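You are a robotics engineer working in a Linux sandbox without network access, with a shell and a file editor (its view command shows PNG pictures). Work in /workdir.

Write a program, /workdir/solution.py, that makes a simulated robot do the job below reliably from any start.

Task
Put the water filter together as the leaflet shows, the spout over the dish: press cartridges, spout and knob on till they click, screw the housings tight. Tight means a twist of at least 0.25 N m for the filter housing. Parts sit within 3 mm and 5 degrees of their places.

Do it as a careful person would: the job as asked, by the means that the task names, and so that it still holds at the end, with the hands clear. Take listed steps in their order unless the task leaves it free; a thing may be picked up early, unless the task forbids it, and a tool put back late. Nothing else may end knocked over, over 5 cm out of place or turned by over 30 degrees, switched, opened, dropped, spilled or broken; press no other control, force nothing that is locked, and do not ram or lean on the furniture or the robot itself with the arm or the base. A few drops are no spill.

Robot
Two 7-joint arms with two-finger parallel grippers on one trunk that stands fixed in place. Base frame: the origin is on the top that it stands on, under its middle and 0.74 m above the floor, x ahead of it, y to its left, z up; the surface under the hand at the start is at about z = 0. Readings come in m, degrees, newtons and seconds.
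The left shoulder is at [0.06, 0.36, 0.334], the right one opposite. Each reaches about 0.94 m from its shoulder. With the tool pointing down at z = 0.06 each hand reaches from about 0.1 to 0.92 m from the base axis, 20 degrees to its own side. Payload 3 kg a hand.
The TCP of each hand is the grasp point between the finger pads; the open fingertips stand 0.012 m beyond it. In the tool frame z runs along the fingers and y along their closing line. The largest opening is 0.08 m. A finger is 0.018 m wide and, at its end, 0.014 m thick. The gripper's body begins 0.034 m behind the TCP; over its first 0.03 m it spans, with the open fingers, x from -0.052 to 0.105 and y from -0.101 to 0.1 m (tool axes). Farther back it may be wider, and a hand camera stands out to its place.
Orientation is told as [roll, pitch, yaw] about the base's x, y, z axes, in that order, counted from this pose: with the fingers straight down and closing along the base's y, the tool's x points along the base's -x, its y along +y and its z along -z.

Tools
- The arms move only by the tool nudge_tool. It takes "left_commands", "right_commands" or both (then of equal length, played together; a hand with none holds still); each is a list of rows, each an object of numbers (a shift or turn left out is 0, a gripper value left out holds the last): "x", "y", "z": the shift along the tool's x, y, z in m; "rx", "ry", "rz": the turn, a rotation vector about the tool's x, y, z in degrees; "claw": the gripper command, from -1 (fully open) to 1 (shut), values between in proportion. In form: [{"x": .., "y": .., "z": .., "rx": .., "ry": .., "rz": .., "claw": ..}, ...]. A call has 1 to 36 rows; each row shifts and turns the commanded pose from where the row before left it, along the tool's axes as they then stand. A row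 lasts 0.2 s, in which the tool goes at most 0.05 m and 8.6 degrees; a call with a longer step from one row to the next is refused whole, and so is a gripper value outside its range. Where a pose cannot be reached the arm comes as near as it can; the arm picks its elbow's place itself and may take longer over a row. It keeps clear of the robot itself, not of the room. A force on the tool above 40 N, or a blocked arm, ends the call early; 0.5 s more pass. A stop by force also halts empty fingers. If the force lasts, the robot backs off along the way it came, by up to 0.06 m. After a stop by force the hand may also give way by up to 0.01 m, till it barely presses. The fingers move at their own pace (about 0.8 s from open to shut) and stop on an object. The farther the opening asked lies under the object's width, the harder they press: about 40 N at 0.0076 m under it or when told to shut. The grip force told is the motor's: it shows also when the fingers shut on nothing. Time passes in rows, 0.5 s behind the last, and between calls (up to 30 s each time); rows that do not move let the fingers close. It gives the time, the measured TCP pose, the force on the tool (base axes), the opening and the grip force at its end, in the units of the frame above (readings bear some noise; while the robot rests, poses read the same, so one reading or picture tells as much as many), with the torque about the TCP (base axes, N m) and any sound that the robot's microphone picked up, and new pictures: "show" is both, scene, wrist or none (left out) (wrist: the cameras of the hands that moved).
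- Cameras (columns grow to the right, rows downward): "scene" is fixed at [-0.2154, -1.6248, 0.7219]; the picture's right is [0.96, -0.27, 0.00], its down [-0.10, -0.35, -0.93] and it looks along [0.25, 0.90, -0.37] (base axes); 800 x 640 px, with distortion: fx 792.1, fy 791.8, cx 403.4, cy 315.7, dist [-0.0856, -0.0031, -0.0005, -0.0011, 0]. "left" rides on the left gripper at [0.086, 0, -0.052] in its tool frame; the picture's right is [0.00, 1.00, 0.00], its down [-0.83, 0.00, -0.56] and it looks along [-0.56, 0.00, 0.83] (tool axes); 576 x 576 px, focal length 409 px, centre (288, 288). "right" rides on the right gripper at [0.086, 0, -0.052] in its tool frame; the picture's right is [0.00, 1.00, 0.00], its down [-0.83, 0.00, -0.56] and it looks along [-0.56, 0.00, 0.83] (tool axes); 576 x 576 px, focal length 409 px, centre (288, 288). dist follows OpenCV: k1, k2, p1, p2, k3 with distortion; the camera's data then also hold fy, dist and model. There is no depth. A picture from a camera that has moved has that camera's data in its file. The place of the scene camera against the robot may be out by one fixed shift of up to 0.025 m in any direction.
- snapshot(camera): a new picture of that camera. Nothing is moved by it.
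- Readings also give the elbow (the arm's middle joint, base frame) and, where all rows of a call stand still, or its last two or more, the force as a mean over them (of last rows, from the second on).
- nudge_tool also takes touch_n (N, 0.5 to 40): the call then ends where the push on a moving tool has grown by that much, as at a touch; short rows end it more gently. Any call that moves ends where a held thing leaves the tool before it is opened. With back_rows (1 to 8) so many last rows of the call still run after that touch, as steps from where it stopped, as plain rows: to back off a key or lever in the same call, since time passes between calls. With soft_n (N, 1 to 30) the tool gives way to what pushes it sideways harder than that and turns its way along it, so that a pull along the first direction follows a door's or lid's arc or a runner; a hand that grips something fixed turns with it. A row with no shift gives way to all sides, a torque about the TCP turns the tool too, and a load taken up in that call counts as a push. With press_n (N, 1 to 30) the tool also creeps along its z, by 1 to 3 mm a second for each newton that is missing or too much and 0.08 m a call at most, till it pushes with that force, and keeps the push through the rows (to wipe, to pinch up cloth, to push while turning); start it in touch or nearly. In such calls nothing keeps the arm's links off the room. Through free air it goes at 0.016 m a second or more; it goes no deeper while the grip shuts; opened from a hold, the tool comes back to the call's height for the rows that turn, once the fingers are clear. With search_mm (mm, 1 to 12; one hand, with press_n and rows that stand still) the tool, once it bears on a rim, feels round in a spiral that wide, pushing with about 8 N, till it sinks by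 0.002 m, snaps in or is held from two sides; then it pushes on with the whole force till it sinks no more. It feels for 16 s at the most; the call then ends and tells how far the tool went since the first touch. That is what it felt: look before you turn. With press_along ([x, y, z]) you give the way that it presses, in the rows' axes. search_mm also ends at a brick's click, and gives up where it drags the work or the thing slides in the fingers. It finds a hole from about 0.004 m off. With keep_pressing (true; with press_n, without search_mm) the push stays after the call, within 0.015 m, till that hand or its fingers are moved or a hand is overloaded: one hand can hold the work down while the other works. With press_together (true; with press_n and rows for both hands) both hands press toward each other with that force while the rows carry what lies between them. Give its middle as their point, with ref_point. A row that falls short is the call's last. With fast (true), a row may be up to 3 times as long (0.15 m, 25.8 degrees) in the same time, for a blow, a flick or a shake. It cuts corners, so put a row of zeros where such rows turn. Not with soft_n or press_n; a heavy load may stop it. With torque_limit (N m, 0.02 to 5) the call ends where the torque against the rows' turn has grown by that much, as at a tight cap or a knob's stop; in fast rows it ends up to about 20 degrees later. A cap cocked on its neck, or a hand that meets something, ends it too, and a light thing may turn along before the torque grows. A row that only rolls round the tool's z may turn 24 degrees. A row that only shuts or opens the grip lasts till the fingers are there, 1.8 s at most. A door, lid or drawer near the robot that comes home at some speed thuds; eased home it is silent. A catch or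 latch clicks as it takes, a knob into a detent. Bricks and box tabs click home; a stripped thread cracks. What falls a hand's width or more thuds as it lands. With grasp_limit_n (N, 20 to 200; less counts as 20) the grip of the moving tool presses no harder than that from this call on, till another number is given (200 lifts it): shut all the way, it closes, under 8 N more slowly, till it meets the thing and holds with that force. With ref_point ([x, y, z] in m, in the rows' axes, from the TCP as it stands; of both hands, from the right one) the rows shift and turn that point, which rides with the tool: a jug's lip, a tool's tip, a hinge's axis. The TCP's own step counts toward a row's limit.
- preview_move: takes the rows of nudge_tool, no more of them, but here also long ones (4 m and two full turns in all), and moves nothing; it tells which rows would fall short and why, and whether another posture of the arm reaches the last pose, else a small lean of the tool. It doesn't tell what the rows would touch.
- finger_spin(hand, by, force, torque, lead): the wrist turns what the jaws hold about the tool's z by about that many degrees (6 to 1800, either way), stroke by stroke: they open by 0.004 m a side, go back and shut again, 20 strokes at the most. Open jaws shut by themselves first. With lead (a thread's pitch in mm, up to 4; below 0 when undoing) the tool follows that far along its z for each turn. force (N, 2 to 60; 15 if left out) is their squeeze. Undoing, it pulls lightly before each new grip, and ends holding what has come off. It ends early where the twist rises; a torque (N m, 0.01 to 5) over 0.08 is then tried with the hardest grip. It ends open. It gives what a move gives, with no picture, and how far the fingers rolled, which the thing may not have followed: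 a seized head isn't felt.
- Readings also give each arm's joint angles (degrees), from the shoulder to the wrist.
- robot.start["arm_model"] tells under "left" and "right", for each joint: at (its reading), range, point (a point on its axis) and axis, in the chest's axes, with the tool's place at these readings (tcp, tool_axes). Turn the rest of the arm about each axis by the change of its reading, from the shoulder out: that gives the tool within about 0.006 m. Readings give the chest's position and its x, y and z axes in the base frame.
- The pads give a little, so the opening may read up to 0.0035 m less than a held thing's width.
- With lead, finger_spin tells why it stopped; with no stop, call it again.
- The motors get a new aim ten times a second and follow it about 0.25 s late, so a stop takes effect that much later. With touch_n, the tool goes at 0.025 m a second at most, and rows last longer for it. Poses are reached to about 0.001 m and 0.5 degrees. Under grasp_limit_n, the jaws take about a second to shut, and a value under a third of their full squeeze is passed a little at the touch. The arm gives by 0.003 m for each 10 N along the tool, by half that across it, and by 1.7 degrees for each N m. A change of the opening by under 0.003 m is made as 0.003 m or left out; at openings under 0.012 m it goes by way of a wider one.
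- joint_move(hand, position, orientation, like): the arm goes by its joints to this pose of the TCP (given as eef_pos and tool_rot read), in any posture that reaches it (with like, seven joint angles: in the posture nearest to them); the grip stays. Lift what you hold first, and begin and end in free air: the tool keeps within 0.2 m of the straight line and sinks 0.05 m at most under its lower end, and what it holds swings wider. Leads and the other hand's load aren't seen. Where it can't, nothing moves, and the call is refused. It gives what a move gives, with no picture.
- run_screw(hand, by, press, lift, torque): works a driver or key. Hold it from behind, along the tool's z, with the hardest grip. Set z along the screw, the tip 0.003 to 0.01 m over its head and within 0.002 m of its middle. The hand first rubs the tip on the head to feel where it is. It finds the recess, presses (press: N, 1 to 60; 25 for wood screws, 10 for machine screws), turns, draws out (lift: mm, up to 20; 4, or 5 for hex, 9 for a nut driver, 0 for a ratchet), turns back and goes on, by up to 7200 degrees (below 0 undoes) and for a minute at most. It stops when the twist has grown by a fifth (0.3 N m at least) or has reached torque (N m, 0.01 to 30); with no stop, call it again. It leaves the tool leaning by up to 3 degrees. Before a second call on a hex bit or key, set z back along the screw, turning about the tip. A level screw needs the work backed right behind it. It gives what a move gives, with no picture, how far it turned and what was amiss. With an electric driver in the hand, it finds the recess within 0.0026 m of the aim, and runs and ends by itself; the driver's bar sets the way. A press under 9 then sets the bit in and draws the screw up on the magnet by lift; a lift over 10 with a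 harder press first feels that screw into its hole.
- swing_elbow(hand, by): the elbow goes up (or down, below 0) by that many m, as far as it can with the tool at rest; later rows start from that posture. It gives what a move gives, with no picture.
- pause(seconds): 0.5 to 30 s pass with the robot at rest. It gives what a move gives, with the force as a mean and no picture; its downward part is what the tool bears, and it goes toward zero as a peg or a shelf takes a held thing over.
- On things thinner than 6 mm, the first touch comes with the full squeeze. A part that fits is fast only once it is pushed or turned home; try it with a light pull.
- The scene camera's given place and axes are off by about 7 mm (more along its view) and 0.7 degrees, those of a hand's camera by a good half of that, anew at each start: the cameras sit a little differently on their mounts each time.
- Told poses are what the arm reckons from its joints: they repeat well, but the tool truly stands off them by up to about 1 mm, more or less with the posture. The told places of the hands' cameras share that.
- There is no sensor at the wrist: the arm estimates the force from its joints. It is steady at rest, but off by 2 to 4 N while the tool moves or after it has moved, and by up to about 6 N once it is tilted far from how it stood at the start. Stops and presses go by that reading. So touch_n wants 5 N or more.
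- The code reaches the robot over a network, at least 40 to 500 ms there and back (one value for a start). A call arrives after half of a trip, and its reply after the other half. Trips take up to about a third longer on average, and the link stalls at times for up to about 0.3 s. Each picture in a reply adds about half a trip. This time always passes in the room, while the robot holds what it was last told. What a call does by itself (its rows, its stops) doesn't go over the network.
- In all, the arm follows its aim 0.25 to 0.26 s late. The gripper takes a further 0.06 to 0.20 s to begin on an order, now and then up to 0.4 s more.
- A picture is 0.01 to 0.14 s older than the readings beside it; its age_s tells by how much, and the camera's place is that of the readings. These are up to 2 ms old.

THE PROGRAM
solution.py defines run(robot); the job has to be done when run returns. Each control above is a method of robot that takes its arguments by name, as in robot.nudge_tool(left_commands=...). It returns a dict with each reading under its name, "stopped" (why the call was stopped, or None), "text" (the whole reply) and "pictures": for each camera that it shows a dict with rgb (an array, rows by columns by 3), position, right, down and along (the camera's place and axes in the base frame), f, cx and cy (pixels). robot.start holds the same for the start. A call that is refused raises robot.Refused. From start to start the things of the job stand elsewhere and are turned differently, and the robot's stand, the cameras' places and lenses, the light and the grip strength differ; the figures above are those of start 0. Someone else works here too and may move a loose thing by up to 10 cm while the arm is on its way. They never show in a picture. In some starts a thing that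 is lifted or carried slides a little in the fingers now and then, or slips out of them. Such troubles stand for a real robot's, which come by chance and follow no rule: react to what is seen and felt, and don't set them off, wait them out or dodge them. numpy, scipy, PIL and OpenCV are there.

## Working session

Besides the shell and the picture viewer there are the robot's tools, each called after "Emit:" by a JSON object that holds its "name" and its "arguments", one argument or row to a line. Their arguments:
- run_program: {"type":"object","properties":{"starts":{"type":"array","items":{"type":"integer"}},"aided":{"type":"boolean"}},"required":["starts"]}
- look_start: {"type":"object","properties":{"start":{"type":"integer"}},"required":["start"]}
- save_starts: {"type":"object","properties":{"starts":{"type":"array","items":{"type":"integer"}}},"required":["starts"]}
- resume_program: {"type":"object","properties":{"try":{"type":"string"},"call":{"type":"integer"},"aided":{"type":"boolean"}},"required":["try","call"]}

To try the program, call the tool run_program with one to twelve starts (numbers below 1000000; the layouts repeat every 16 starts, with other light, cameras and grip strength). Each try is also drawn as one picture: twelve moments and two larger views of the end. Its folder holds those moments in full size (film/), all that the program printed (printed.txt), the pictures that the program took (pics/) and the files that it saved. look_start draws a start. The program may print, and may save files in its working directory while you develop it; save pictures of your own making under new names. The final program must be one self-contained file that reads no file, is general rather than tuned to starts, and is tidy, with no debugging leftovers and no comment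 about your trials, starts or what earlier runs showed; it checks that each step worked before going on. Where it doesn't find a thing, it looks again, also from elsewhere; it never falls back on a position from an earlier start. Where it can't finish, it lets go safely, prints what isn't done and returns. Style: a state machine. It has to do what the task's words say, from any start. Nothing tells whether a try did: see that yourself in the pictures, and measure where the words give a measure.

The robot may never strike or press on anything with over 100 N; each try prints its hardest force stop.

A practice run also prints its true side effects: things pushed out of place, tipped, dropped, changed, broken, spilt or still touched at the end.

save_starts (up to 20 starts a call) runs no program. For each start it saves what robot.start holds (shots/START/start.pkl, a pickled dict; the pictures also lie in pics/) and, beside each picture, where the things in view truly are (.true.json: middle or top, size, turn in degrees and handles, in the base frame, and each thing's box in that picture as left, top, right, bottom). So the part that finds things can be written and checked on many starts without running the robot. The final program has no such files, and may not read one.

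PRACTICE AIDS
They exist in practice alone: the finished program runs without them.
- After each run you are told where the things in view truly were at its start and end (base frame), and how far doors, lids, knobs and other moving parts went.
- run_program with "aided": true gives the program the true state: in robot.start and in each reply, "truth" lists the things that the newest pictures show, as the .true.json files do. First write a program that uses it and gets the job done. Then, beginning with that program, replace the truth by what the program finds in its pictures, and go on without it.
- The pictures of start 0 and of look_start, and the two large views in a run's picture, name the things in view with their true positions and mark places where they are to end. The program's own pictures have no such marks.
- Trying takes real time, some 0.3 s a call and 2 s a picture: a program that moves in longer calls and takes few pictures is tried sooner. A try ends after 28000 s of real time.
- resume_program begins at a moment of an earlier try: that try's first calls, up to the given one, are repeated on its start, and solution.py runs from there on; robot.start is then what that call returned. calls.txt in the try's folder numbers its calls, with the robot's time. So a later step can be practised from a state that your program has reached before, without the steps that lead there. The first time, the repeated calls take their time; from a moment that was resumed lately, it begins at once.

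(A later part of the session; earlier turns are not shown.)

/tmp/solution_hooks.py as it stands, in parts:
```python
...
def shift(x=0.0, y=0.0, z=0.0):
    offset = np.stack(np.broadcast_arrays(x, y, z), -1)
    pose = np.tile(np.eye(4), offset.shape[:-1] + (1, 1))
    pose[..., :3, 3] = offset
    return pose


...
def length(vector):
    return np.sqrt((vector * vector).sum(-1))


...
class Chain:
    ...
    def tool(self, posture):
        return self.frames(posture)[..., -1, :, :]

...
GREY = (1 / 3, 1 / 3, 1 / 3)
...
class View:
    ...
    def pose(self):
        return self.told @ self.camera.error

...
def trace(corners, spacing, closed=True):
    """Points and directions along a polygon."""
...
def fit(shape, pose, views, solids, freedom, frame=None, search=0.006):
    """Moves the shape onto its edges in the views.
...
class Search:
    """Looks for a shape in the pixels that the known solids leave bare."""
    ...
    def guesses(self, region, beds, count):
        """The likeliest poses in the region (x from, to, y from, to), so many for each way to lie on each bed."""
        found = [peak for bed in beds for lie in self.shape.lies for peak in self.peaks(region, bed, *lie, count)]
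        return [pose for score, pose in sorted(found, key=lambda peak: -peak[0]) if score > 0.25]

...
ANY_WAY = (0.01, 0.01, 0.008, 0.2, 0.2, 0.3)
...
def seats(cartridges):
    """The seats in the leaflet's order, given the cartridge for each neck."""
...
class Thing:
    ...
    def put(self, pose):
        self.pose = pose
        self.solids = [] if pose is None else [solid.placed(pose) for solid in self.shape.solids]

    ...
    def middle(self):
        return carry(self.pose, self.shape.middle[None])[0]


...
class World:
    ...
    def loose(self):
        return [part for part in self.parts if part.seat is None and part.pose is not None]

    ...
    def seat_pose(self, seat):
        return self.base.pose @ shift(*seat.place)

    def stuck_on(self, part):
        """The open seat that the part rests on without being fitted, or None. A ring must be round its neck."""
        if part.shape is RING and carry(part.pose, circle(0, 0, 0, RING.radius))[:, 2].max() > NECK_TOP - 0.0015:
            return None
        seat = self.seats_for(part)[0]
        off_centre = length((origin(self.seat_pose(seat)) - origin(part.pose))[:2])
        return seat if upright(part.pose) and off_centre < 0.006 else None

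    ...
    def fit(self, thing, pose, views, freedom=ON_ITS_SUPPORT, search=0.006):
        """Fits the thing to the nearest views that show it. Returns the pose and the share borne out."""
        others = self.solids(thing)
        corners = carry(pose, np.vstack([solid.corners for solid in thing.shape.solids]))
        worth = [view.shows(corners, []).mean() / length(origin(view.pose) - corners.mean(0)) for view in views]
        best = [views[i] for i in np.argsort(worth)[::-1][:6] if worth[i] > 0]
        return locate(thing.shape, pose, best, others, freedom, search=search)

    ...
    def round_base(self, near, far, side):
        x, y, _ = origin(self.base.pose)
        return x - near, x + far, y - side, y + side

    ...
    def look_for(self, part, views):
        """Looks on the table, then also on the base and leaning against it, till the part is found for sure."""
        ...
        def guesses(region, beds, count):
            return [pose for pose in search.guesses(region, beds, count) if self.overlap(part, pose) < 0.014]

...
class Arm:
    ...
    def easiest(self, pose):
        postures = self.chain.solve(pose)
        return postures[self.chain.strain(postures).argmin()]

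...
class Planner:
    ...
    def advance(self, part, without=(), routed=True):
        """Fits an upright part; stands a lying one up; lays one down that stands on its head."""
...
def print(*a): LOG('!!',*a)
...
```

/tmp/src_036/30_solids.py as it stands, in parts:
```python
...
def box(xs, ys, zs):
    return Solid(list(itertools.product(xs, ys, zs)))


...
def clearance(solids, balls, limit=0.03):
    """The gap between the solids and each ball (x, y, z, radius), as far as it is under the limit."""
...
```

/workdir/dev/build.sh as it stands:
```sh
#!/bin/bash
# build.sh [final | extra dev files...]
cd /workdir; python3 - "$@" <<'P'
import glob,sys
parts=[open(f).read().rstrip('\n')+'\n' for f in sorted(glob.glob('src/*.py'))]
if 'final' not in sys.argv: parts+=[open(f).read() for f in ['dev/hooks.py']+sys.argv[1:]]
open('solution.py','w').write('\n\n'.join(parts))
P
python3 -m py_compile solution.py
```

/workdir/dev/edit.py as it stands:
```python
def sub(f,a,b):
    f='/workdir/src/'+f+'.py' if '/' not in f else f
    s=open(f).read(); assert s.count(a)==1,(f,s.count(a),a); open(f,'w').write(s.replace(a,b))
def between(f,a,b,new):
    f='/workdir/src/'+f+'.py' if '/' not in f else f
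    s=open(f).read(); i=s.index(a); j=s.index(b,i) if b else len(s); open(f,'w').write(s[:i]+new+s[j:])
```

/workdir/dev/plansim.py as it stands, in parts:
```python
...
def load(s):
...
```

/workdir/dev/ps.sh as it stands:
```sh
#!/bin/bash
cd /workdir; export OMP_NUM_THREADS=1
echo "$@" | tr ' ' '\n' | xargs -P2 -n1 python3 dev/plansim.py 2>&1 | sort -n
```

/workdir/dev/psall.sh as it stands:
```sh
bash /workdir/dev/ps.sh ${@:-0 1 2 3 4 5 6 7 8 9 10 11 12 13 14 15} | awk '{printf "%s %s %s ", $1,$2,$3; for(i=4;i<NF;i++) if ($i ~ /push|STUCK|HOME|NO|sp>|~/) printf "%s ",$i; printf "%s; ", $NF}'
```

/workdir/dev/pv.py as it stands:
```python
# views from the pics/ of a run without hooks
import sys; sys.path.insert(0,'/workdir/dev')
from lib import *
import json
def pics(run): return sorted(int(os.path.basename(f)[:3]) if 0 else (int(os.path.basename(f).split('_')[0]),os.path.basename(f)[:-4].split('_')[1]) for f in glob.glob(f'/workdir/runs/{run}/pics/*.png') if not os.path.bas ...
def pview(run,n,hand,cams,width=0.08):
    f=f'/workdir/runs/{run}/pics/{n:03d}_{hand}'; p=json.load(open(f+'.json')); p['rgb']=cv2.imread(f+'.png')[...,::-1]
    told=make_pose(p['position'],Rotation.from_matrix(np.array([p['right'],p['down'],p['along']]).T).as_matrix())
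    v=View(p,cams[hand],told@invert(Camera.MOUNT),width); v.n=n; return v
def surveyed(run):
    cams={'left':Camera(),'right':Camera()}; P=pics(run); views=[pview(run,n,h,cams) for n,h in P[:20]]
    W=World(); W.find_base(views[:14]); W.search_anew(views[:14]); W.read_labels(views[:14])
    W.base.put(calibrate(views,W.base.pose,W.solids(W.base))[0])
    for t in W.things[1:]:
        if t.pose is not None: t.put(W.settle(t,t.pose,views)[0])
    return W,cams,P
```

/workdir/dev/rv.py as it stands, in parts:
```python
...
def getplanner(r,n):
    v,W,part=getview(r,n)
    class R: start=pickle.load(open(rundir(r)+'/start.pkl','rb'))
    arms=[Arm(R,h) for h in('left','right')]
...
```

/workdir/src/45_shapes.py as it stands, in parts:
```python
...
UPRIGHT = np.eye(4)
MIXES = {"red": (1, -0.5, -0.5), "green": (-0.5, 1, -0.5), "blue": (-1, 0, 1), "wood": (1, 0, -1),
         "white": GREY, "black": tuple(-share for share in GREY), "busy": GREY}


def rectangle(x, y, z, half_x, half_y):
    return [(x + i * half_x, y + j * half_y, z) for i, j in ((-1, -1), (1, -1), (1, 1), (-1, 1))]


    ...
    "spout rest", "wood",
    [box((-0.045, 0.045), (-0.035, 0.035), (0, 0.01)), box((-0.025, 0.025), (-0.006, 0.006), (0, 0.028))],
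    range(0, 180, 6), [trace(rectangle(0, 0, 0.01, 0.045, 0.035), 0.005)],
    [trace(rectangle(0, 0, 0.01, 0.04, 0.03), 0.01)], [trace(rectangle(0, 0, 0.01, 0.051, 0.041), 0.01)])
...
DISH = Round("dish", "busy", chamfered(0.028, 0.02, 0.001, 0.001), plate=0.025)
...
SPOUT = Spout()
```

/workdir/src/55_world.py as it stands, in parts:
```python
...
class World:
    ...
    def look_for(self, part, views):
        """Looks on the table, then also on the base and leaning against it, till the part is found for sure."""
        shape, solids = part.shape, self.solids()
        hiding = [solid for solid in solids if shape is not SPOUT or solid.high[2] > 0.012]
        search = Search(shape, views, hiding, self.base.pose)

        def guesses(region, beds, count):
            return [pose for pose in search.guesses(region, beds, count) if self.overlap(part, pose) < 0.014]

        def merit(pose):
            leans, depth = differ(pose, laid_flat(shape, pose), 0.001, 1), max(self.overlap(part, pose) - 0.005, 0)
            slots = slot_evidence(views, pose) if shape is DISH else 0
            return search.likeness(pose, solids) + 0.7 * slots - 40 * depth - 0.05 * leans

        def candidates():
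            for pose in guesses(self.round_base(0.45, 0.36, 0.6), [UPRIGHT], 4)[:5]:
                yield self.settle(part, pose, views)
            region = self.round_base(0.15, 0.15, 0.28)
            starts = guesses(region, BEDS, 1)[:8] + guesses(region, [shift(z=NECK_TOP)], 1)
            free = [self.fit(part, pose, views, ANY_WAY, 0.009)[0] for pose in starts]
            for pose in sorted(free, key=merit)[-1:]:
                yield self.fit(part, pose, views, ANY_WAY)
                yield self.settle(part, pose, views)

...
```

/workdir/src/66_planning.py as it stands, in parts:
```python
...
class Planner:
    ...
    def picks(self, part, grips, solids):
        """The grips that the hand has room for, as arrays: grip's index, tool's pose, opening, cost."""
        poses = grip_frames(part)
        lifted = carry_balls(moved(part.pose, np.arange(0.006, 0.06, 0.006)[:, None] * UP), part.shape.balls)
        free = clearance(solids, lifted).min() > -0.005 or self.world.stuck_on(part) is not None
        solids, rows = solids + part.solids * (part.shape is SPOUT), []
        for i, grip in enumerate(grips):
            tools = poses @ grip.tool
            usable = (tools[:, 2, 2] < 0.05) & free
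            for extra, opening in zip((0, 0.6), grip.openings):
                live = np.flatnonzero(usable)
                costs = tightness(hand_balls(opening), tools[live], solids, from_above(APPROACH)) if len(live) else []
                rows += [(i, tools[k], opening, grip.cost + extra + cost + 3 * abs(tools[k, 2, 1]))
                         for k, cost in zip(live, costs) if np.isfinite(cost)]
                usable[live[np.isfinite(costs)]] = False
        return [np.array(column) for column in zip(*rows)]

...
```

```bash
cd /workdir && python3 - <<'E'
import sys; sys.path.insert(0,'/workdir/dev')
from edit import *
sub('45_shapes','''box((-0.025, 0.025), (-0.006, 0.006), (0, 0.028))],
    range(0, 180, 6), [trace(rectangle(0, 0, 0.01, 0.045, 0.035), 0.005)],''','''box((-0.022, 0.022), (-0.006, 0.006), (0, 0.028))],
    range(0, 180, 6), [trace(rectangle(0, 0, 0.009, 0.045, 0.035), 0.005)],''')
sub('55_world','''        """Looks on the table, then also on the base and leaning against it, till the part is found for sure."""
        shape, solids = part.shape, self.solids()
        hiding = [solid for solid in solids if shape is not SPOUT or solid.high[2] > 0.012]
        search = Search(shape, views, hiding, self.base.pose)
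''','''        """Looks on the table, then also on the base and on other things, till the part is found for sure."""
        shape, solids, table = part.shape, self.solids(), self.round_base(0.45, 0.36, 0.6)
        unlike = [other for other in self.loose() if shape.cue in COLOURS and other.shape.cue != shape.cue]
        hiding = [solid for solid in self.solids(self.rest, *unlike) if shape is not SPOUT or solid.high[2] > 0.012]
        search = Search(shape, views, hiding, self.base.pose)
''')
sub('55_world','''            for pose in guesses(self.round_base(0.45, 0.36, 0.6), [UPRIGHT], 4)[:5]:
''','''            for pose in guesses(table, [UPRIGHT], 4)[:5]:
''')
sub('55_world','''            free = [self.fit(part, pose, views, ANY_WAY, 0.009)[0] for pose in starts]
''','''            starts += guesses(table, [shift(z=0.01), shift(z=DISH.height)], 1)[:3]
            free = [self.fit(part, pose, views, ANY_WAY, 0.009)[0] for pose in starts]
''')
sub('45_shapes','''MIXES = {"red": (1, -0.5, -0.5), "green": (-0.5, 1, -0.5), "blue": (-1, 0, 1), "wood": (1, 0, -1),
         "white": GREY, "black": tuple(-share for share in GREY), "busy": GREY}
''','''COLOURS = {"red": (1, -0.5, -0.5), "green": (-0.5, 1, -0.5), "blue": (-1, 0, 1), "wood": (1, 0, -1)}
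MIXES = {**COLOURS, "white": GREY, "black": tuple(-share for share in GREY), "busy": GREY}
''')
sub('66_planning','''        free = clearance(solids, lifted).min() > -0.005 or self.world.stuck_on(part) is not None
''','''        over = [solid for solid in solids if solid not in self.world.rest.solids]
        free = clearance(over, lifted).min() > -0.005 or self.world.stuck_on(part) is not None
''')
E
grep -n "class Solid" -A22 src/30_solids.py | head -40
cat > /tmp/t1.py <<'E'
import sys,time; sys.path.insert(0,'/workdir/dev')
from pv import *
run='049_start206'
W,cams,P=surveyed(run)
print([(t.shape.name[:5],None if t.pose is None else t.middle.round(3).tolist()) for t in W.things])
ring=min(W.parts[:3],key=lambda p:length(p.middle-[0.21,-0.338,0]))
r0=min(W.parts[:3],key=lambda p:length(p.middle-[0.315,0.009,0])); r0.seat=W.seats[1]; r0.put(W.seat_pose(r0.seat))
for name,vs in (('near',[pview(run,n,'left',cams,0.027) for n in (119,123,128,139)]),('survey',[pview(run,n,h,cams) for n,h in P if 146<=n<=186])):
    ring.put(None); t=time.time(); W.look_for(ring,vs); print(name,W.debug[0][0],None if ring.pose is None else (ring.middle.round(4),ring.pose[2,2]),time.time()-t)
class R: start=pickle.load(open(sorted(glob.glob('/workdir/runs/044*'))[0]+'/start.pkl','rb'))
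arms=[Arm(R,h) for h in('left','right')]
for a in arms: a.pose=a.park; a.posture=a.easiest(a.park)
p=Planner(W,arms).advance(ring); print(p and (p.arm.hand,p.tool.round(3),p.opening))
E
python3 /tmp/t1.py
```

```text
4:class Solid:
5-    def __init__(self, corners, planes=None):
6-        self.corners = np.asarray(corners, float)
7-        if planes is None:
8-            planes = np.unique(ConvexHull(self.corners).equations.round(7), axis=0)
9-        self.planes = planes
10-        self.low, self.high = self.corners.min(0), self.corners.max(0)
11-
12-    def placed(self, pose):
13-        return Solid(carry(pose, self.corners), self.planes @ invert(pose))
14-
15-    def distance(self, points):
16-        """Never more than the true distance; below zero inside."""
17-        return (points @ self.planes[:, :3].T + self.planes[:, 3]).max(-1)
18-
19-    def hides(self, eye, points, slack=0.003):
20-        rays = points - eye
21-        rate = rays @ self.planes[:, :3].T
22-        crossing = -(self.planes[:, :3] @ eye + self.planes[:, 3]) / np.where(np.abs(rate) < 1e-12, 1e-12, rate)
23-        enters = np.where(rate < 0, crossing, 0).max(1)
24-        leaves = np.where(rate >= 0, crossing, np.inf).min(1)
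25-        return (enters < leaves) & (enters < 1 - slack / length(rays))
26-
[('base', [0.411, -0.07, 0.026]), ('leafl', [0.587, -0.154, 0.133]), ('spout', [0.4, -0.35, 0.014]), ('seal ', [0.187, 0.275, 0.004]), ('seal ', [0.21, -0.339, 0.004]), ('seal ', [0.315, 0.009, 0.004]), ('housi', [0.303, 0.196, 0.028]), ('housi', [0.521, 0.139, 0.028]), ('housi', [0.186, -0.068, 0.028]), ('knob', [0.274, -0.072, 0.013]), ('white', [0.383, 0.325, 0.017]), ('black', [0.173, 0.038, 0.017]), ('green', [0.325, 0.1, 0.017]), ('dish', [0.422, -0.496, 0.01]), ('spout', [0.181, -0.194, 0.009])]
near 1.5773461457724882 (array([ 0.4007, -0.3535,  0.0146]), np.float64(0.9999733411402529)) 0.964453935623169
survey 1.6493249914148351 (array([ 0.4011, -0.3537,  0.0165]), np.float64(0.9998763428497546)) 1.5350301265716553
('right', array([[-0.966, -0.259,  0.009,  0.408],
       [-0.259,  0.966,  0.013, -0.379],
       [-0.012,  0.01 , -1.   ,  0.028],
       [ 0.   ,  0.   ,  0.   ,  1.   ]]), np.float64(0.013999999999999999))
```

```bash
cd /workdir && cat dev/ev.sh; head -30 dev/evalvis.py; (time bash dev/psall.sh) 2>&1 | tail -8
```

```text
cd /workdir
(OMP_NUM_THREADS=1 python3 dev/evalvis.py 16 17 18 19 20 21 22 23 > /tmp/a.txt 2>&1 & OMP_NUM_THREADS=1 python3 dev/evalvis.py 24 25 26 27 28 29 30 31 > /tmp/b.txt 2>&1; wait); cat /tmp/a.txt /tmp/b.txt
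import sys; sys.path.insert(0,'/workdir/dev')
from lib import *
import time,pickle
NAME={'housing':'filter housing','white cartridge':'sediment cartridge','black cartridge':'carbon cartridge','green cartridge':'mineral cartridge','dish':'drip dish','knob':'tap knob'}
out={}
for s in map(int,sys.argv[1:]):
    views,B,truth,start,shots=calibrated(s)
    t0=time.time(); W=World(); W.base.put(B); W.search(views); t1=time.time()
    line_=[]
    for th in W.things[1:]:
        n=th.shape.name
        if th.pose is None: line_.append(f'{n} LOST'); continue
        pose,sup=W.settle(th,th.pose,views); th.put(pose)
        T=[t for t in truth if t['name']==NAME.get(n,n)]
        e=min((th.middle-np.array(t['centre']) for t in T),key=length)*1000
        ev=W.orient(th,views) if th in W.parts else 1
        line_.append(f"{n[:2]} {length(e[:2]):.1f}"+(f"/{e[2]:.0f}" if abs(e[2])>0.9 else '')+f" {sup*100:.0f}"+(f' e{ev:.1f}' if ev!=1 else ''))
    line_=[l for l in line_ if not (l.startswith('se ') and float(l.split()[1].split('/')[0])<2.5 and '/' not in l)]
    print(s,'%.0fs'%(t1-t0),'|'.join(line_),flush=True)
    pickle.dump([th.pose for th in W.things],open(f'/workdir/dev/world{s}.pkl','wb'))
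0 27s/3 24 Rsp>aside Lkn!; 1 19s/3 21 Lsp~| Rkn!; 2 24s/5 22 Lbl>push51 Lgr>push231 Rgr~| Rkn!; 3 24s/4 23 Lsp>aside Lkn!; 4 27s/3 24 Rho~>aside Lsp^>push61 Lsp>aside Lkn!; 5 22s/5 23 Rgr>push51 Rkn!; 6 19s/3 21 Lsp>aside Lbl~| Lkn!; 7 25s/3 23 Lkn!; 8 42s/21 23 Lwh>push271 Rkn!; 9 20s/3 22 Rsp>aside Rkn!; 10 32s/9 25 Rwh^>push51 Lkn!; 11 67s/25 23 Lwh>push131 Lkn!; 12 18s/2 21 Rsp>aside Lkn!; 13 42s/16 24 Lwh~| HOME Lsp>aside Lkn!; 14 21s/3 21 Lkn!; 15 17s/2 22 Rsp>aside Rkn!; 
real	3m50.298s
user	7m28.575s
sys	0m1.759s
```

```bash
cd /workdir && bash dev/ev.sh | cut -c1-230 && bash dev/build.sh
```

```text
16 39s le 1.1 80|sp 1.5 97|ho 1.2 91 e1.7|ho 1.3 89 e5.3|ho 1.8 80 e1.8|kn 1.2 85 e5.4|wh 2.0 88 e2.3|bl 1.8 93 e5.1|gr 1.1 92 e1.7|di 1.9 77 e1.2|sp 1.6 68
17 31s le 1.7 76|sp 0.2 92|ho 1.1 86 e2.9|ho 0.2 85 e3.2|ho 1.3 88 e0.6|kn 0.5 85 e6.0|wh 0.7 94 e1.2|bl 0.6 90 e2.1|gr 0.5 80 e1.7|di 0.4 77 e2.6|sp 2.9 59
18 47s le 1.7 73|sp 1.2 94|ho 0.7 78 e4.2|ho 1.0 80 e3.5|ho 1.4 86 e0.6|kn 1.2 74 e2.9|wh 1.1 90 e1.2|bl 1.2 69 e4.0|gr 1.2 82 e3.1|di 1.6 68 e4.4|sp 0.5/3 52
19 34s le 1.5 82|sp 1.0 96|ho 0.7 89 e5.6|ho 1.1 90 e5.3|ho 1.7 88 e3.4|kn 1.2 85 e2.4|wh 1.5 92 e1.0|bl 1.3 93 e5.6|gr 0.6 93 e3.3|di 0.5 75 e2.2|sp 1.8 49
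20 27s le 1.7 79|sp 0.6 86|ho 0.8 85 e1.2|ho 1.4 89 e3.9|ho 1.5 87 e2.1|kn 1.0 83 e6.3|wh 1.2 90 e1.5|bl 1.1 93 e4.1|gr 1.0 93 e3.3|di 0.4 78 e2.8|sp 2.2/2 54
21 36s le 2.1 76|sp 1.0 97|ho 1.3 85 e0.7|ho 1.5 80 e1.7|ho 1.6 91 e0.6|kn 1.1 81 e3.9|wh 0.9 88 e1.0|bl 1.6 93 e1.5|gr 0.9 80 e1.2|di 1.5 70 e4.3|sp 2.6 44
22 26s le 1.5 82|sp 0.3 95|ho 0.9 93 e3.4|ho 0.4 93 e3.4|ho 0.2/1 85 e3.4|kn 0.5 80 e4.2|wh 0.7 97 e2.4|bl 0.4 98 e3.3|gr 0.6 97 e3.2|di 0.5 79 e4.7|sp 1.7 67
23 35s le 2.7 81|sp 1.7 95|ho 0.8 88 e5.8|ho 1.7 90 e4.9|ho 1.4 82 e2.2|kn 1.2 81 e6.0|wh 1.8 87 e2.8|bl 2.0 90 e2.3|gr 1.3 79 e2.2|di 0.9 73 e2.0|sp 2.9/1 48
24 34s le 0.8 82|sp 0.4 85|ho 0.6 93 e5.7|ho 0.4 89 e5.7|ho 0.6 95 e4.2|kn 0.3 84 e5.1|wh 0.5 90 e1.4|bl 0.5 82 e4.4|gr 0.5 92 e2.4|di 1.2 73 e2.4|sp 0.5 47
25 28s le 1.2 82|sp 0.2 99|se 0.6/3 98|ho 0.2 85 e6.3|ho 1.0 87 e1.2|ho 0.4 87 e4.1|kn 0.4/3 89 e1.1|wh 0.2 96 e2.7|bl 0.7 95 e3.2|gr 0.4 91 e3.9|di 0.1 78 e3.5|sp 1.8/-1 60
26 27s le 6.6 62|sp 0.7 98|ho 0.6 83 e5.0|ho 0.8 93 e2.8|ho 0.6 84 e1.7|kn 1.0 79 e3.5|wh 0.6 92 e1.1|bl 1.0 93 e3.3|gr 0.8 90 e4.3|di 0.3 67 e5.0|sp 1.0/2 44
27 31s le 1.3 82|sp 0.6 91|ho 0.8 92 e6.1|ho 0.4 91 e4.0|ho 0.7 93 e4.6|kn 0.8 81 e4.4|wh 0.6 92 e1.2|bl 0.9 96 e3.2|gr 0.7 95 e6.0|di 0.4 79 e3.7|sp 1.8 49
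28 25s le 1.5 80|sp 1.0 97|ho 1.2 92 e1.7|ho 0.1 86 e3.8|ho 0.1 81 e3.2|kn 0.8 91 e4.6|wh 1.0 95 e2.2|bl 0.2 94 e5.4|gr 0.6 95 e4.7|di 0.6 77 e3.3|sp 1.5 73
29 31s le 1.2 81|sp 0.7 94|ho 0.3 88 e2.9|ho 0.4 91 e5.0|ho 0.8 89 e0.6|kn 0.4 81 e4.3|wh 0.8 92 e0.1|bl 0.6 92 e1.2|gr 0.3 93 e0.7|di 1.1 75 e4.3|sp 1.3/3 46
30 32s le 1.4 76|sp 1.2 95|ho 0.9 89 e5.9|ho 0.6 92 e3.5|ho 0.2 85 e5.0|kn 0.9 88 e6.3|wh 0.8 90 e2.5|bl 0.6 90 e4.5|gr 0.3 92 e3.0|di 1.1 76 e1.2|sp 1.6/2 47
31 46s le 2.0 72|sp 0.3 88|ho 0.3 93 e4.1|ho 0.9 93 e1.6|ho 0.1 95 e4.1|kn 0.5 81 e5.0|wh 0.4 92 e2.5|bl 0.9 89 e0.6|gr 0.8 94 e4.5|di 0.8 76 e2.1|sp 0.4 63
```

Emit:
{"name": "run_program", "arguments": {
  "starts": [200,206,216,217,218,219,220,221,222,223,224,225],
  "aided": true
}}

```text
start 200: the program ran to its end; ended at 947 s after 461 calls; force stops 0; side effects: none; picture: runs/050_start200/film.png
truly, at the start (base frame, m): seal ring middle [0.5, -0.196, 0.004], turned 17.0 degrees; seal ring middle [0.232, -0.12, 0.004], turned 38.0 degrees; seal ring middle [0.204, -0.015, 0.004], turned 6.0 degrees; drip dish middle [0.109, -0.245, 0.01], turned -4.0 degrees; sediment cartridge middle [0.494, -0.039, 0.017], turned 100.0 degrees; filter housing middle [0.272, 0.125, 0.028], turned 32.0 degrees; carbon cartridge middle [0.484, 0.073, 0.017], turned 11.0 degrees; filter housing middle [0.439, 0.143, 0.028], turned 10.0 degrees; mineral cartridge middle [0.119, 0.143, 0.017], turned 24.0 degrees; filter housing middle [0.409, 0.256, 0.028], turned -81.0 degrees; spout middle [0.392, -0.521, 0.009], turned -150.0 degrees; tap knob middle [0.318, 0.003, 0.013], turned -37.0 degrees; leaflet middle [0.666, -0.103, 0.133], turned -89.0 degrees; spout rest middle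 [0.324, -0.426, 0.014], turned -114.0 degrees
truly, at the end (base frame, m): seal ring middle [0.418, -0.15, 0.034], turned 22.0 degrees; seal ring middle [0.418, -0.066, 0.034], turned 41.0 degrees; seal ring middle [0.418, 0.021, 0.034], turned 5.0 degrees; drip dish middle [0.108, -0.247, 0.01], turned -3.0 degrees; sediment cartridge middle [-0.018, -0.192, 0.017], turned 7.0 degrees; filter housing middle [0.272, 0.125, 0.028], turned 32.0 degrees; carbon cartridge middle [0.418, -0.066, 0.073], turned -51.0 degrees; filter housing middle [0.439, 0.143, 0.028], turned 10.0 degrees; mineral cartridge middle [0.418, -0.15, 0.073], turned 91.0 degrees; filter housing middle [0.409, 0.256, 0.028], turned -81.0 degrees; spout middle [0.392, -0.521, 0.009], turned -150.0 degrees; tap knob middle [0.318, 0.003, 0.013], turned -37.0 degrees
setbacks 8 open 7

start 206: the program ran to its end; ended at 1622 s after 711 calls; force stops 0; side effects: none; picture: runs/050_start206/film.png
truly, at the start (base frame, m): seal ring middle [0.187, 0.276, 0.004], turned 7.0 degrees; seal ring middle [0.21, -0.338, 0.004], turned -98.0 degrees; seal ring middle [0.315, 0.009, 0.004], turned -175.0 degrees; drip dish middle [0.421, -0.495, 0.01], turned -106.0 degrees; sediment cartridge middle [0.382, 0.325, 0.017], turned 67.0 degrees; filter housing middle [0.185, -0.068, 0.028], turned 7.0 degrees; carbon cartridge middle [0.173, 0.039, 0.017], turned -134.0 degrees; filter housing middle [0.303, 0.196, 0.028], turned -27.0 degrees; mineral cartridge middle [0.324, 0.101, 0.017], turned 64.0 degrees; filter housing middle [0.52, 0.139, 0.028], turned 160.0 degrees; spout middle [0.179, -0.192, 0.009], turned 69.0 degrees; tap knob middle [0.274, -0.072, 0.013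], turned 140.0 degrees; leaflet middle [0.586, -0.154, 0.133], turned -97.0 degrees; spout rest middle [0.4, -0.35, 0.014], turned -90.0 degrees
truly, at the end (base frame, m): seal ring middle [0.417, 0.07, 0.034], turned 23.0 degrees; seal ring middle [0.418, -0.1, 0.034], turned -100.0 degrees; seal ring middle [0.418, -0.015, 0.034], turned -165.0 degrees; drip dish middle [0.39, -0.172, 0.032], turned -136.0 degrees; filter housing middle [0.418, 0.07, 0.087], turned -170.0 degrees; filter housing middle [0.418, -0.1, 0.087], turned -22.0 degrees; filter housing middle [0.418, -0.015, 0.087], turned -125.0 degrees; spout middle [0.421, -0.172, 0.105], turned -90.0 degrees; tap knob middle [0.43, -0.228, 0.043], turned 19.0 degrees
setbacks 8 open 0

start 216: the program ran to its end; ended at 1510 s after 635 calls; force stops 0; side effects: none; picture: runs/050_start216/film.png
truly, at the start (base frame, m): seal ring middle [0.5, -0.196, 0.004], turned 17.0 degrees; seal ring middle [0.232, -0.12, 0.004], turned 38.0 degrees; seal ring middle [0.204, -0.015, 0.004], turned 6.0 degrees; drip dish middle [0.109, -0.245, 0.01], turned -4.0 degrees; sediment cartridge middle [0.494, -0.039, 0.017], turned 100.0 degrees; filter housing middle [0.272, 0.125, 0.028], turned 32.0 degrees; carbon cartridge middle [0.484, 0.073, 0.017], turned 11.0 degrees; filter housing middle [0.439, 0.143, 0.028], turned 10.0 degrees; mineral cartridge middle [0.119, 0.143, 0.017], turned 24.0 degrees; filter housing middle [0.409, 0.256, 0.028], turned -81.0 degrees; spout middle [0.392, -0.521, 0.009], turned -150.0 degrees; tap knob middle [0.318, 0.003, 0.013], turned -37.0 degrees; spout rest middle [0.325, -0.426, 0.014], turned -114.0 degrees; leaflet middle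 [0.666, -0.103, 0.133], turned -89.0 degrees
truly, at the end (base frame, m): seal ring middle [0.417, -0.15, 0.034], turned 21.0 degrees; seal ring middle [0.418, -0.065, 0.034], turned 40.0 degrees; seal ring middle [0.418, 0.02, 0.034], turned 5.0 degrees; drip dish middle [0.389, -0.221, 0.032], turned -144.0 degrees; filter housing middle [0.418, 0.02, 0.087], turned 148.0 degrees; filter housing middle [0.418, -0.065, 0.087], turned 164.0 degrees; filter housing middle [0.418, -0.15, 0.087], turned 164.0 degrees; spout middle [0.421, -0.222, 0.105], turned -90.0 degrees; tap knob middle [0.43, -0.278, 0.043], turned 53.0 degrees
setbacks 3 open 0

start 217: the program ran to its end; ended at 1323 s after 556 calls; force stops 0; side effects: none; picture: runs/050_start217/film.png
truly, at the start (base frame, m): seal ring middle [0.5, 0.154, 0.004], turned 32.0 degrees; seal ring middle [0.249, 0.15, 0.004], turned 155.0 degrees; seal ring middle [0.498, -0.078, 0.004], turned 168.0 degrees; drip dish middle [0.302, -0.37, 0.01], turned -4.0 degrees; sediment cartridge middle [0.282, 0.008, 0.017], turned -120.0 degrees; filter housing middle [0.361, 0.161, 0.028], turned -171.0 degrees; carbon cartridge middle [0.326, 0.351, 0.017], turned -114.0 degrees; filter housing middle [0.498, 0.305, 0.028], turned 169.0 degrees; mineral cartridge middle [0.167, 0.103, 0.017], turned 147.0 degrees; filter housing middle [0.189, 0.255, 0.028], turned -108.0 degrees; spout middle [0.512, -0.007, 0.014], turned 77.0 degrees; tap knob middle [0.44, -0.448, 0.013], turned 105.0 degrees; leaflet middle [0.669, -0.06, 0.133], turned -90.0 degrees; spout rest middle [0.4, -0.35, 0.014], turned -90.0 degrees
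truly, at the end (base frame, m): seal ring middle [0.418, 0.069, 0.034], turned 28.0 degrees; seal ring middle [0.419, -0.015, 0.034], turned 157.0 degrees; seal ring middle [0.418, -0.099, 0.034], turned 169.0 degrees; drip dish middle [0.389, -0.173, 0.032], turned -48.0 degrees; filter housing middle [0.418, 0.07, 0.087], turned 118.0 degrees; filter housing middle [0.418, -0.015, 0.087], turned -121.0 degrees; filter housing middle [0.418, -0.1, 0.087], turned -140.0 degrees; spout middle [0.421, -0.172, 0.105], turned -90.0 degrees; tap knob middle [0.43, -0.228, 0.043], turned 106.0 degrees; tea basket middle [0.3, 0.85, 0.031], turned -90.0 degrees
setbacks 0 open 0

start 218: the program ran to its end; ended at 1586 s after 711 calls; force stops 1, the hardest at 40 N; side effects: none; picture: runs/050_start218/film.png
truly, at the start (base frame, m): seal ring middle [0.198, 0.112, 0.004], turned -96.0 degrees; seal ring middle [0.128, -0.118, 0.004], turned -31.0 degrees; seal ring middle [0.202, 0.021, 0.004], turned 180.0 degrees; drip dish middle [0.496, -0.134, 0.01], turned 124.0 degrees; sediment cartridge middle [0.201, 0.349, 0.017], turned -107.0 degrees; filter housing middle [0.256, 0.212, 0.028], turned 7.0 degrees; carbon cartridge middle [0.337, 0.308, 0.017], turned -100.0 degrees; filter housing middle [0.517, 0.233, 0.028], turned 94.0 degrees; mineral cartridge middle [0.303, 0.064, 0.017], turned -55.0 degrees; filter housing middle [0.097, 0.181, 0.028], turned 5.0 degrees; spout middle [0.219, -0.106, 0.009], turned 49.0 degrees; tap knob middle [0.508, 0.025, 0.013], turned 164.0 degrees; leaflet middle [0.669, -0.005, 0.133], turned -91.0 degrees; spout rest middle [0.4, -0.25, 0.014], turned -90.0 degrees
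truly, at the end (base frame, m): seal ring middle [0.418, 0.085, 0.034], turned -99.0 degrees; seal ring middle [0.418, 0.17, 0.034], turned -18.0 degrees; seal ring middle [0.418, -0.001, 0.034], turned 179.0 degrees; drip dish middle [0.389, -0.072, 0.032], turned 155.0 degrees; filter housing middle [0.418, 0.085, 0.087], turned 101.0 degrees; filter housing middle [0.418, 0.17, 0.087], turned -141.0 degrees; filter housing middle [0.418, 0.0, 0.087], turned -171.0 degrees; spout middle [0.421, -0.072, 0.105], turned -90.0 degrees; tap knob middle [0.43, -0.128, 0.043], turned 149.0 degrees
setbacks 3 open 0

start 219: the program ran to its end; ended at 1763 s after 708 calls; force stops 1, the hardest at 40 N; side effects: none; picture: runs/050_start219/film.png
truly, at the start (base frame, m): seal ring middle [0.248, 0.044, 0.004], turned -7.0 degrees; seal ring middle [0.182, -0.059, 0.004], turned -52.0 degrees; drip dish middle [0.306, -0.302, 0.01], turned -94.0 degrees; sediment cartridge middle [0.327, -0.006, 0.017], turned -86.0 degrees; filter housing middle [0.308, 0.165, 0.028], turned -172.0 degrees; carbon cartridge middle [0.512, 0.242, 0.017], turned -63.0 degrees; filter housing middle [0.329, 0.31, 0.028], turned -142.0 degrees; mineral cartridge middle [0.331, 0.079, 0.043], turned 179.0 degrees; filter housing middle [0.155, 0.129, 0.028], turned -106.0 degrees; spout middle [0.18, -0.17, 0.009], turned -154.0 degrees; tap knob middle [0.524, -0.107, 0.013], turned 123.0 degrees; leaflet middle [0.663, -0.108, 0.133], turned -88.0 degrees; spout rest middle [0.4, -0.35, 0.014], turned -90.0 degrees
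truly, at the end (base frame, m): seal ring middle [0.418, 0.071, 0.034], turned -2.0 degrees; seal ring middle [0.418, -0.1, 0.034], turned 94.0 degrees; drip dish middle [0.389, -0.172, 0.032], turned 14.0 degrees; filter housing middle [0.418, -0.1, 0.087], turned -162.0 degrees; filter housing middle [0.418, -0.015, 0.087], turned 167.0 degrees; filter housing middle [0.418, 0.07, 0.087], turned -166.0 degrees; spout middle [0.421, -0.172, 0.105], turned -90.0 degrees; tap knob middle [0.553, -0.108, 0.017], turned 18.0 degrees
setbacks 6 open 1

start 220: the program ran to its end; ended at 1370 s after 566 calls; force stops 0; side effects: none; picture: runs/050_start220/film.png
truly, at the start (base frame, m): seal ring middle [0.293, -0.167, 0.004], turned 147.0 degrees; seal ring middle [0.515, -0.125, 0.004], turned -162.0 degrees; seal ring middle [0.513, -0.265, 0.004], turned 6.0 degrees; drip dish middle [0.195, -0.278, 0.01], turned -122.0 degrees; sediment cartridge middle [0.228, 0.224, 0.017], turned -21.0 degrees; filter housing middle [0.587, 0.253, 0.028], turned -45.0 degrees; carbon cartridge middle [0.195, -0.033, 0.017], turned 178.0 degrees; filter housing middle [0.205, 0.297, 0.028], turned -91.0 degrees; mineral cartridge middle [0.291, 0.079, 0.017], turned 68.0 degrees; filter housing middle [0.405, 0.241, 0.028], turned -147.0 degrees; spout middle [0.49, -0.133, 0.075], turned 162.0 degrees; tap knob middle [0.188, -0.101, 0.013], turned 96.0 degrees; leaflet middle [0.669, -0.06, 0.133], turned -90.0 degrees; spout rest middle [0.4, -0.35, 0.014], turned -90.0 degrees
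truly, at the end (base frame, m): seal ring middle [0.418, -0.1, 0.034], turned -169.0 degrees; seal ring middle [0.418, 0.07, 0.034], turned -162.0 degrees; seal ring middle [0.419, -0.015, 0.034], turned 6.0 degrees; drip dish middle [0.389, -0.172, 0.032], turned 159.0 degrees; filter housing middle [0.418, -0.015, 0.087], turned 178.0 degrees; filter housing middle [0.418, -0.1, 0.087], turned 100.0 degrees; filter housing middle [0.418, 0.07, 0.087], turned 164.0 degrees; spout middle [0.421, -0.172, 0.105], turned -91.0 degrees; tap knob middle [0.43, -0.228, 0.043], turned 79.0 degrees
setbacks 2 open 0

start 221: the program ran to its end; ended at 1290 s after 532 calls; force stops 0; side effects: none; picture: runs/050_start221/film.png
truly, at the start (base frame, m): seal ring middle [0.507, 0.211, 0.004], turned -77.0 degrees; seal ring middle [0.153, 0.144, 0.004], turned -96.0 degrees; seal ring middle [0.297, 0.099, 0.004], turned 76.0 degrees; drip dish middle [0.2, -0.228, 0.01], turned -48.0 degrees; sediment cartridge middle [0.555, 0.42, 0.017], turned 142.0 degrees; filter housing middle [0.432, 0.523, 0.028], turned 95.0 degrees; carbon cartridge middle [0.387, 0.407, 0.017], turned -136.0 degrees; filter housing middle [0.268, 0.349, 0.028], turned 136.0 degrees; mineral cartridge middle [0.2, 0.471, 0.017], turned -137.0 degrees; filter housing middle [0.289, 0.215, 0.028], turned 82.0 degrees; spout middle [0.479, -0.229, 0.015], turned -124.0 degrees; tap knob middle [0.546, -0.135, 0.013], turned -99.0 degrees; leaflet middle [0.669, 0.14, 0.133], turned -90.0 degrees; spout rest middle [0.47, -0.179, 0.014], turned -90.0 degrees
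truly, at the end (base frame, m): seal ring middle [0.419, 0.186, 0.034], turned -71.0 degrees; seal ring middle [0.418, 0.269, 0.034], turned -93.0 degrees; seal ring middle [0.417, 0.1, 0.034], turned 72.0 degrees; drip dish middle [0.389, 0.028, 0.032], turned -92.0 degrees; filter housing middle [0.418, 0.185, 0.087], turned -106.0 degrees; filter housing middle [0.418, 0.1, 0.087], turned -154.0 degrees; filter housing middle [0.418, 0.27, 0.087], turned -138.0 degrees; spout middle [0.421, 0.028, 0.105], turned -90.0 degrees; tap knob middle [0.43, -0.028, 0.043], turned -146.0 degrees
setbacks 0 open 0

start 222: the program ran to its end; ended at 1763 s after 701 calls; force stops 0; side effects: none; picture: runs/050_start222/film.png
truly, at the start (base frame, m): seal ring middle [0.187, 0.276, 0.004], turned 7.0 degrees; seal ring middle [0.21, -0.337, 0.004], turned -98.0 degrees; seal ring middle [0.315, 0.009, 0.004], turned -175.0 degrees; drip dish middle [0.422, -0.495, 0.01], turned -106.0 degrees; sediment cartridge middle [0.382, 0.326, 0.017], turned 67.0 degrees; filter housing middle [0.185, -0.068, 0.028], turned 7.0 degrees; carbon cartridge middle [0.173, 0.039, 0.017], turned -134.0 degrees; filter housing middle [0.302, 0.197, 0.028], turned -27.0 degrees; mineral cartridge middle [0.324, 0.101, 0.017], turned 64.0 degrees; filter housing middle [0.52, 0.139, 0.028], turned 160.0 degrees; spout middle [0.179, -0.191, 0.009], turned 69.0 degrees; tap knob middle [0.274, -0.072, 0.013], turned 140.0 degrees; leaflet middle [0.586, -0.154, 0.133], turned -97.0 degrees; spout rest middle [0.4, -0.35, 0.014], turned -90.0 degrees
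truly, at the end (base frame, m): seal ring middle [0.418, 0.07, 0.034], turned 1.0 degrees; seal ring middle [0.419, -0.1, 0.034], turned -138.0 degrees; seal ring middle [0.418, -0.015, 0.034], turned -172.0 degrees; drip dish middle [0.389, -0.171, 0.032], turned -132.0 degrees; filter housing middle [0.418, 0.07, 0.087], turned 103.0 degrees; filter housing middle [0.418, -0.1, 0.087], turned -136.0 degrees; filter housing middle [0.418, -0.015, 0.087], turned -88.0 degrees; spout middle [0.421, -0.172, 0.105], turned -90.0 degrees; tap knob middle [0.43, -0.228, 0.043], turned 35.0 degrees
setbacks 6 open 0

start 223: the program ran to its end; ended at 1193 s after 545 calls; force stops 1, the hardest at 40 N; side effects: none; picture: runs/050_start223/film.png
truly, at the start (base frame, m): seal ring middle [0.3, -0.075, 0.004], turned -16.0 degrees; seal ring middle [0.217, 0.167, 0.004], turned 130.0 degrees; seal ring middle [0.238, -0.329, 0.004], turned -137.0 degrees; drip dish middle [0.33, -0.47, 0.01], turned 25.0 degrees; sediment cartridge middle [0.299, 0.055, 0.017], turned -76.0 degrees; filter housing middle [0.304, 0.282, 0.028], turned -177.0 degrees; carbon cartridge middle [0.545, 0.37, 0.017], turned -66.0 degrees; mineral cartridge middle [0.162, 0.028, 0.017], turned -88.0 degrees; filter housing middle [0.428, 0.283, 0.028], turned 120.0 degrees; spout middle [0.313, -0.147, 0.015], turned -95.0 degrees; tap knob middle [0.504, -0.132, 0.013], turned 19.0 degrees; leaflet middle [0.655, -0.027, 0.133], turned -87.0 degrees; spout rest middle [0.4, -0.35, 0.014], turned -90.0 degrees
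truly, at the end (base frame, m): seal ring middle [0.418, -0.014, 0.034], turned -18.0 degrees; seal ring middle [0.418, 0.07, 0.034], turned 131.0 degrees; seal ring middle [0.418, -0.1, 0.034], turned -104.0 degrees; drip dish middle [0.39, -0.173, 0.032], turned -6.0 degrees; filter housing middle [0.418, -0.015, 0.087], turned -150.0 degrees; filter housing middle [0.418, -0.1, 0.087], turned -104.0 degrees; filter housing middle [0.418, 0.07, 0.087], turned -124.0 degrees; spout middle [0.421, -0.172, 0.105], turned -90.0 degrees; tap knob middle [0.43, -0.228, 0.043], turned -26.0 degrees
setbacks 0 open 0

start 224: the program ran to its end; ended at 1448 s after 615 calls; force stops 0; side effects: none; picture: runs/050_start224/film.png
truly, at the start (base frame, m): seal ring middle [0.192, -0.5, 0.004], turned -36.0 degrees; seal ring middle [0.212, -0.297, 0.004], turned -8.0 degrees; drip dish middle [0.302, -0.499, 0.01], turned -41.0 degrees; sediment cartridge middle [0.461, 0.128, 0.017], turned -101.0 degrees; filter housing middle [0.082, 0.22, 0.028], turned -9.0 degrees; carbon cartridge middle [0.325, 0.126, 0.017], turned 12.0 degrees; mineral cartridge middle [0.327, 0.322, 0.017], turned 171.0 degrees; filter housing middle [0.504, 0.273, 0.028], turned -45.0 degrees; spout middle [0.419, -0.09, 0.075], turned -102.0 degrees; tap knob middle [0.267, -0.135, 0.013], turned 117.0 degrees; leaflet middle [0.619, -0.11, 0.133], turned -90.0 degrees; spout rest middle [0.35, -0.4, 0.014], turned -90.0 degrees
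truly, at the end (base frame, m): seal ring middle [0.368, -0.064, 0.034], turned 168.0 degrees; seal ring middle [0.369, 0.021, 0.034], turned -41.0 degrees; seal ring middle [0.368, -0.15, 0.034], turned 41.0 degrees; drip dish middle [0.339, -0.222, 0.032], turned -69.0 degrees; filter housing middle [0.368, -0.15, 0.087], turned 159.0 degrees; filter housing middle [0.368, 0.02, 0.087], turned -109.0 degrees; filter housing middle [0.368, -0.065, 0.087], turned -152.0 degrees; spout middle [0.371, -0.222, 0.105], turned -90.0 degrees; tap knob middle [0.38, -0.278, 0.043], turned -106.0 degrees
setbacks 1 open 0

start 225: the program ran to its end; ended at 1244 s after 531 calls; force stops 0; side effects: none; picture: runs/050_start225/film.png
truly, at the start (base frame, m): seal ring middle [0.292, 0.124, 0.004], turned 83.0 degrees; seal ring middle [0.157, 0.012, 0.004], turned -34.0 degrees; sediment cartridge middle [0.362, 0.441, 0.017], turned -44.0 degrees; filter housing middle [0.54, 0.433, 0.028], turned 37.0 degrees; carbon cartridge middle [0.532, 0.186, 0.017], turned 49.0 degrees; filter housing middle [0.231, 0.337, 0.028], turned -122.0 degrees; mineral cartridge middle [0.513, 0.118, 0.017], turned -173.0 degrees; filter housing middle [0.407, 0.317, 0.028], turned 147.0 degrees; spout middle [0.441, -0.259, 0.016], turned 103.0 degrees; tap knob middle [0.274, 0.018, 0.013], turned 118.0 degrees; leaflet middle [0.669, 0.04, 0.133], turned -90.0 degrees
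truly, at the end (base frame, m): seal ring middle [0.417, 0.085, 0.034], turned 84.0 degrees; seal ring middle [0.418, 0.171, 0.034], turned 0.0 degrees; seal ring middle [0.418, 0.0, 0.034], turned -34.0 degrees; drip dish middle [0.39, -0.073, 0.032], turned -75.0 degrees; filter housing middle [0.418, 0.0, 0.087], turned -138.0 degrees; filter housing middle [0.418, 0.085, 0.087], turned 179.0 degrees; filter housing middle [0.418, 0.17, 0.087], turned -122.0 degrees; spout middle [0.421, -0.072, 0.105], turned -90.0 degrees; tap knob middle [0.43, -0.128, 0.043], turned 14.0 degrees
setbacks 0 open 0
```

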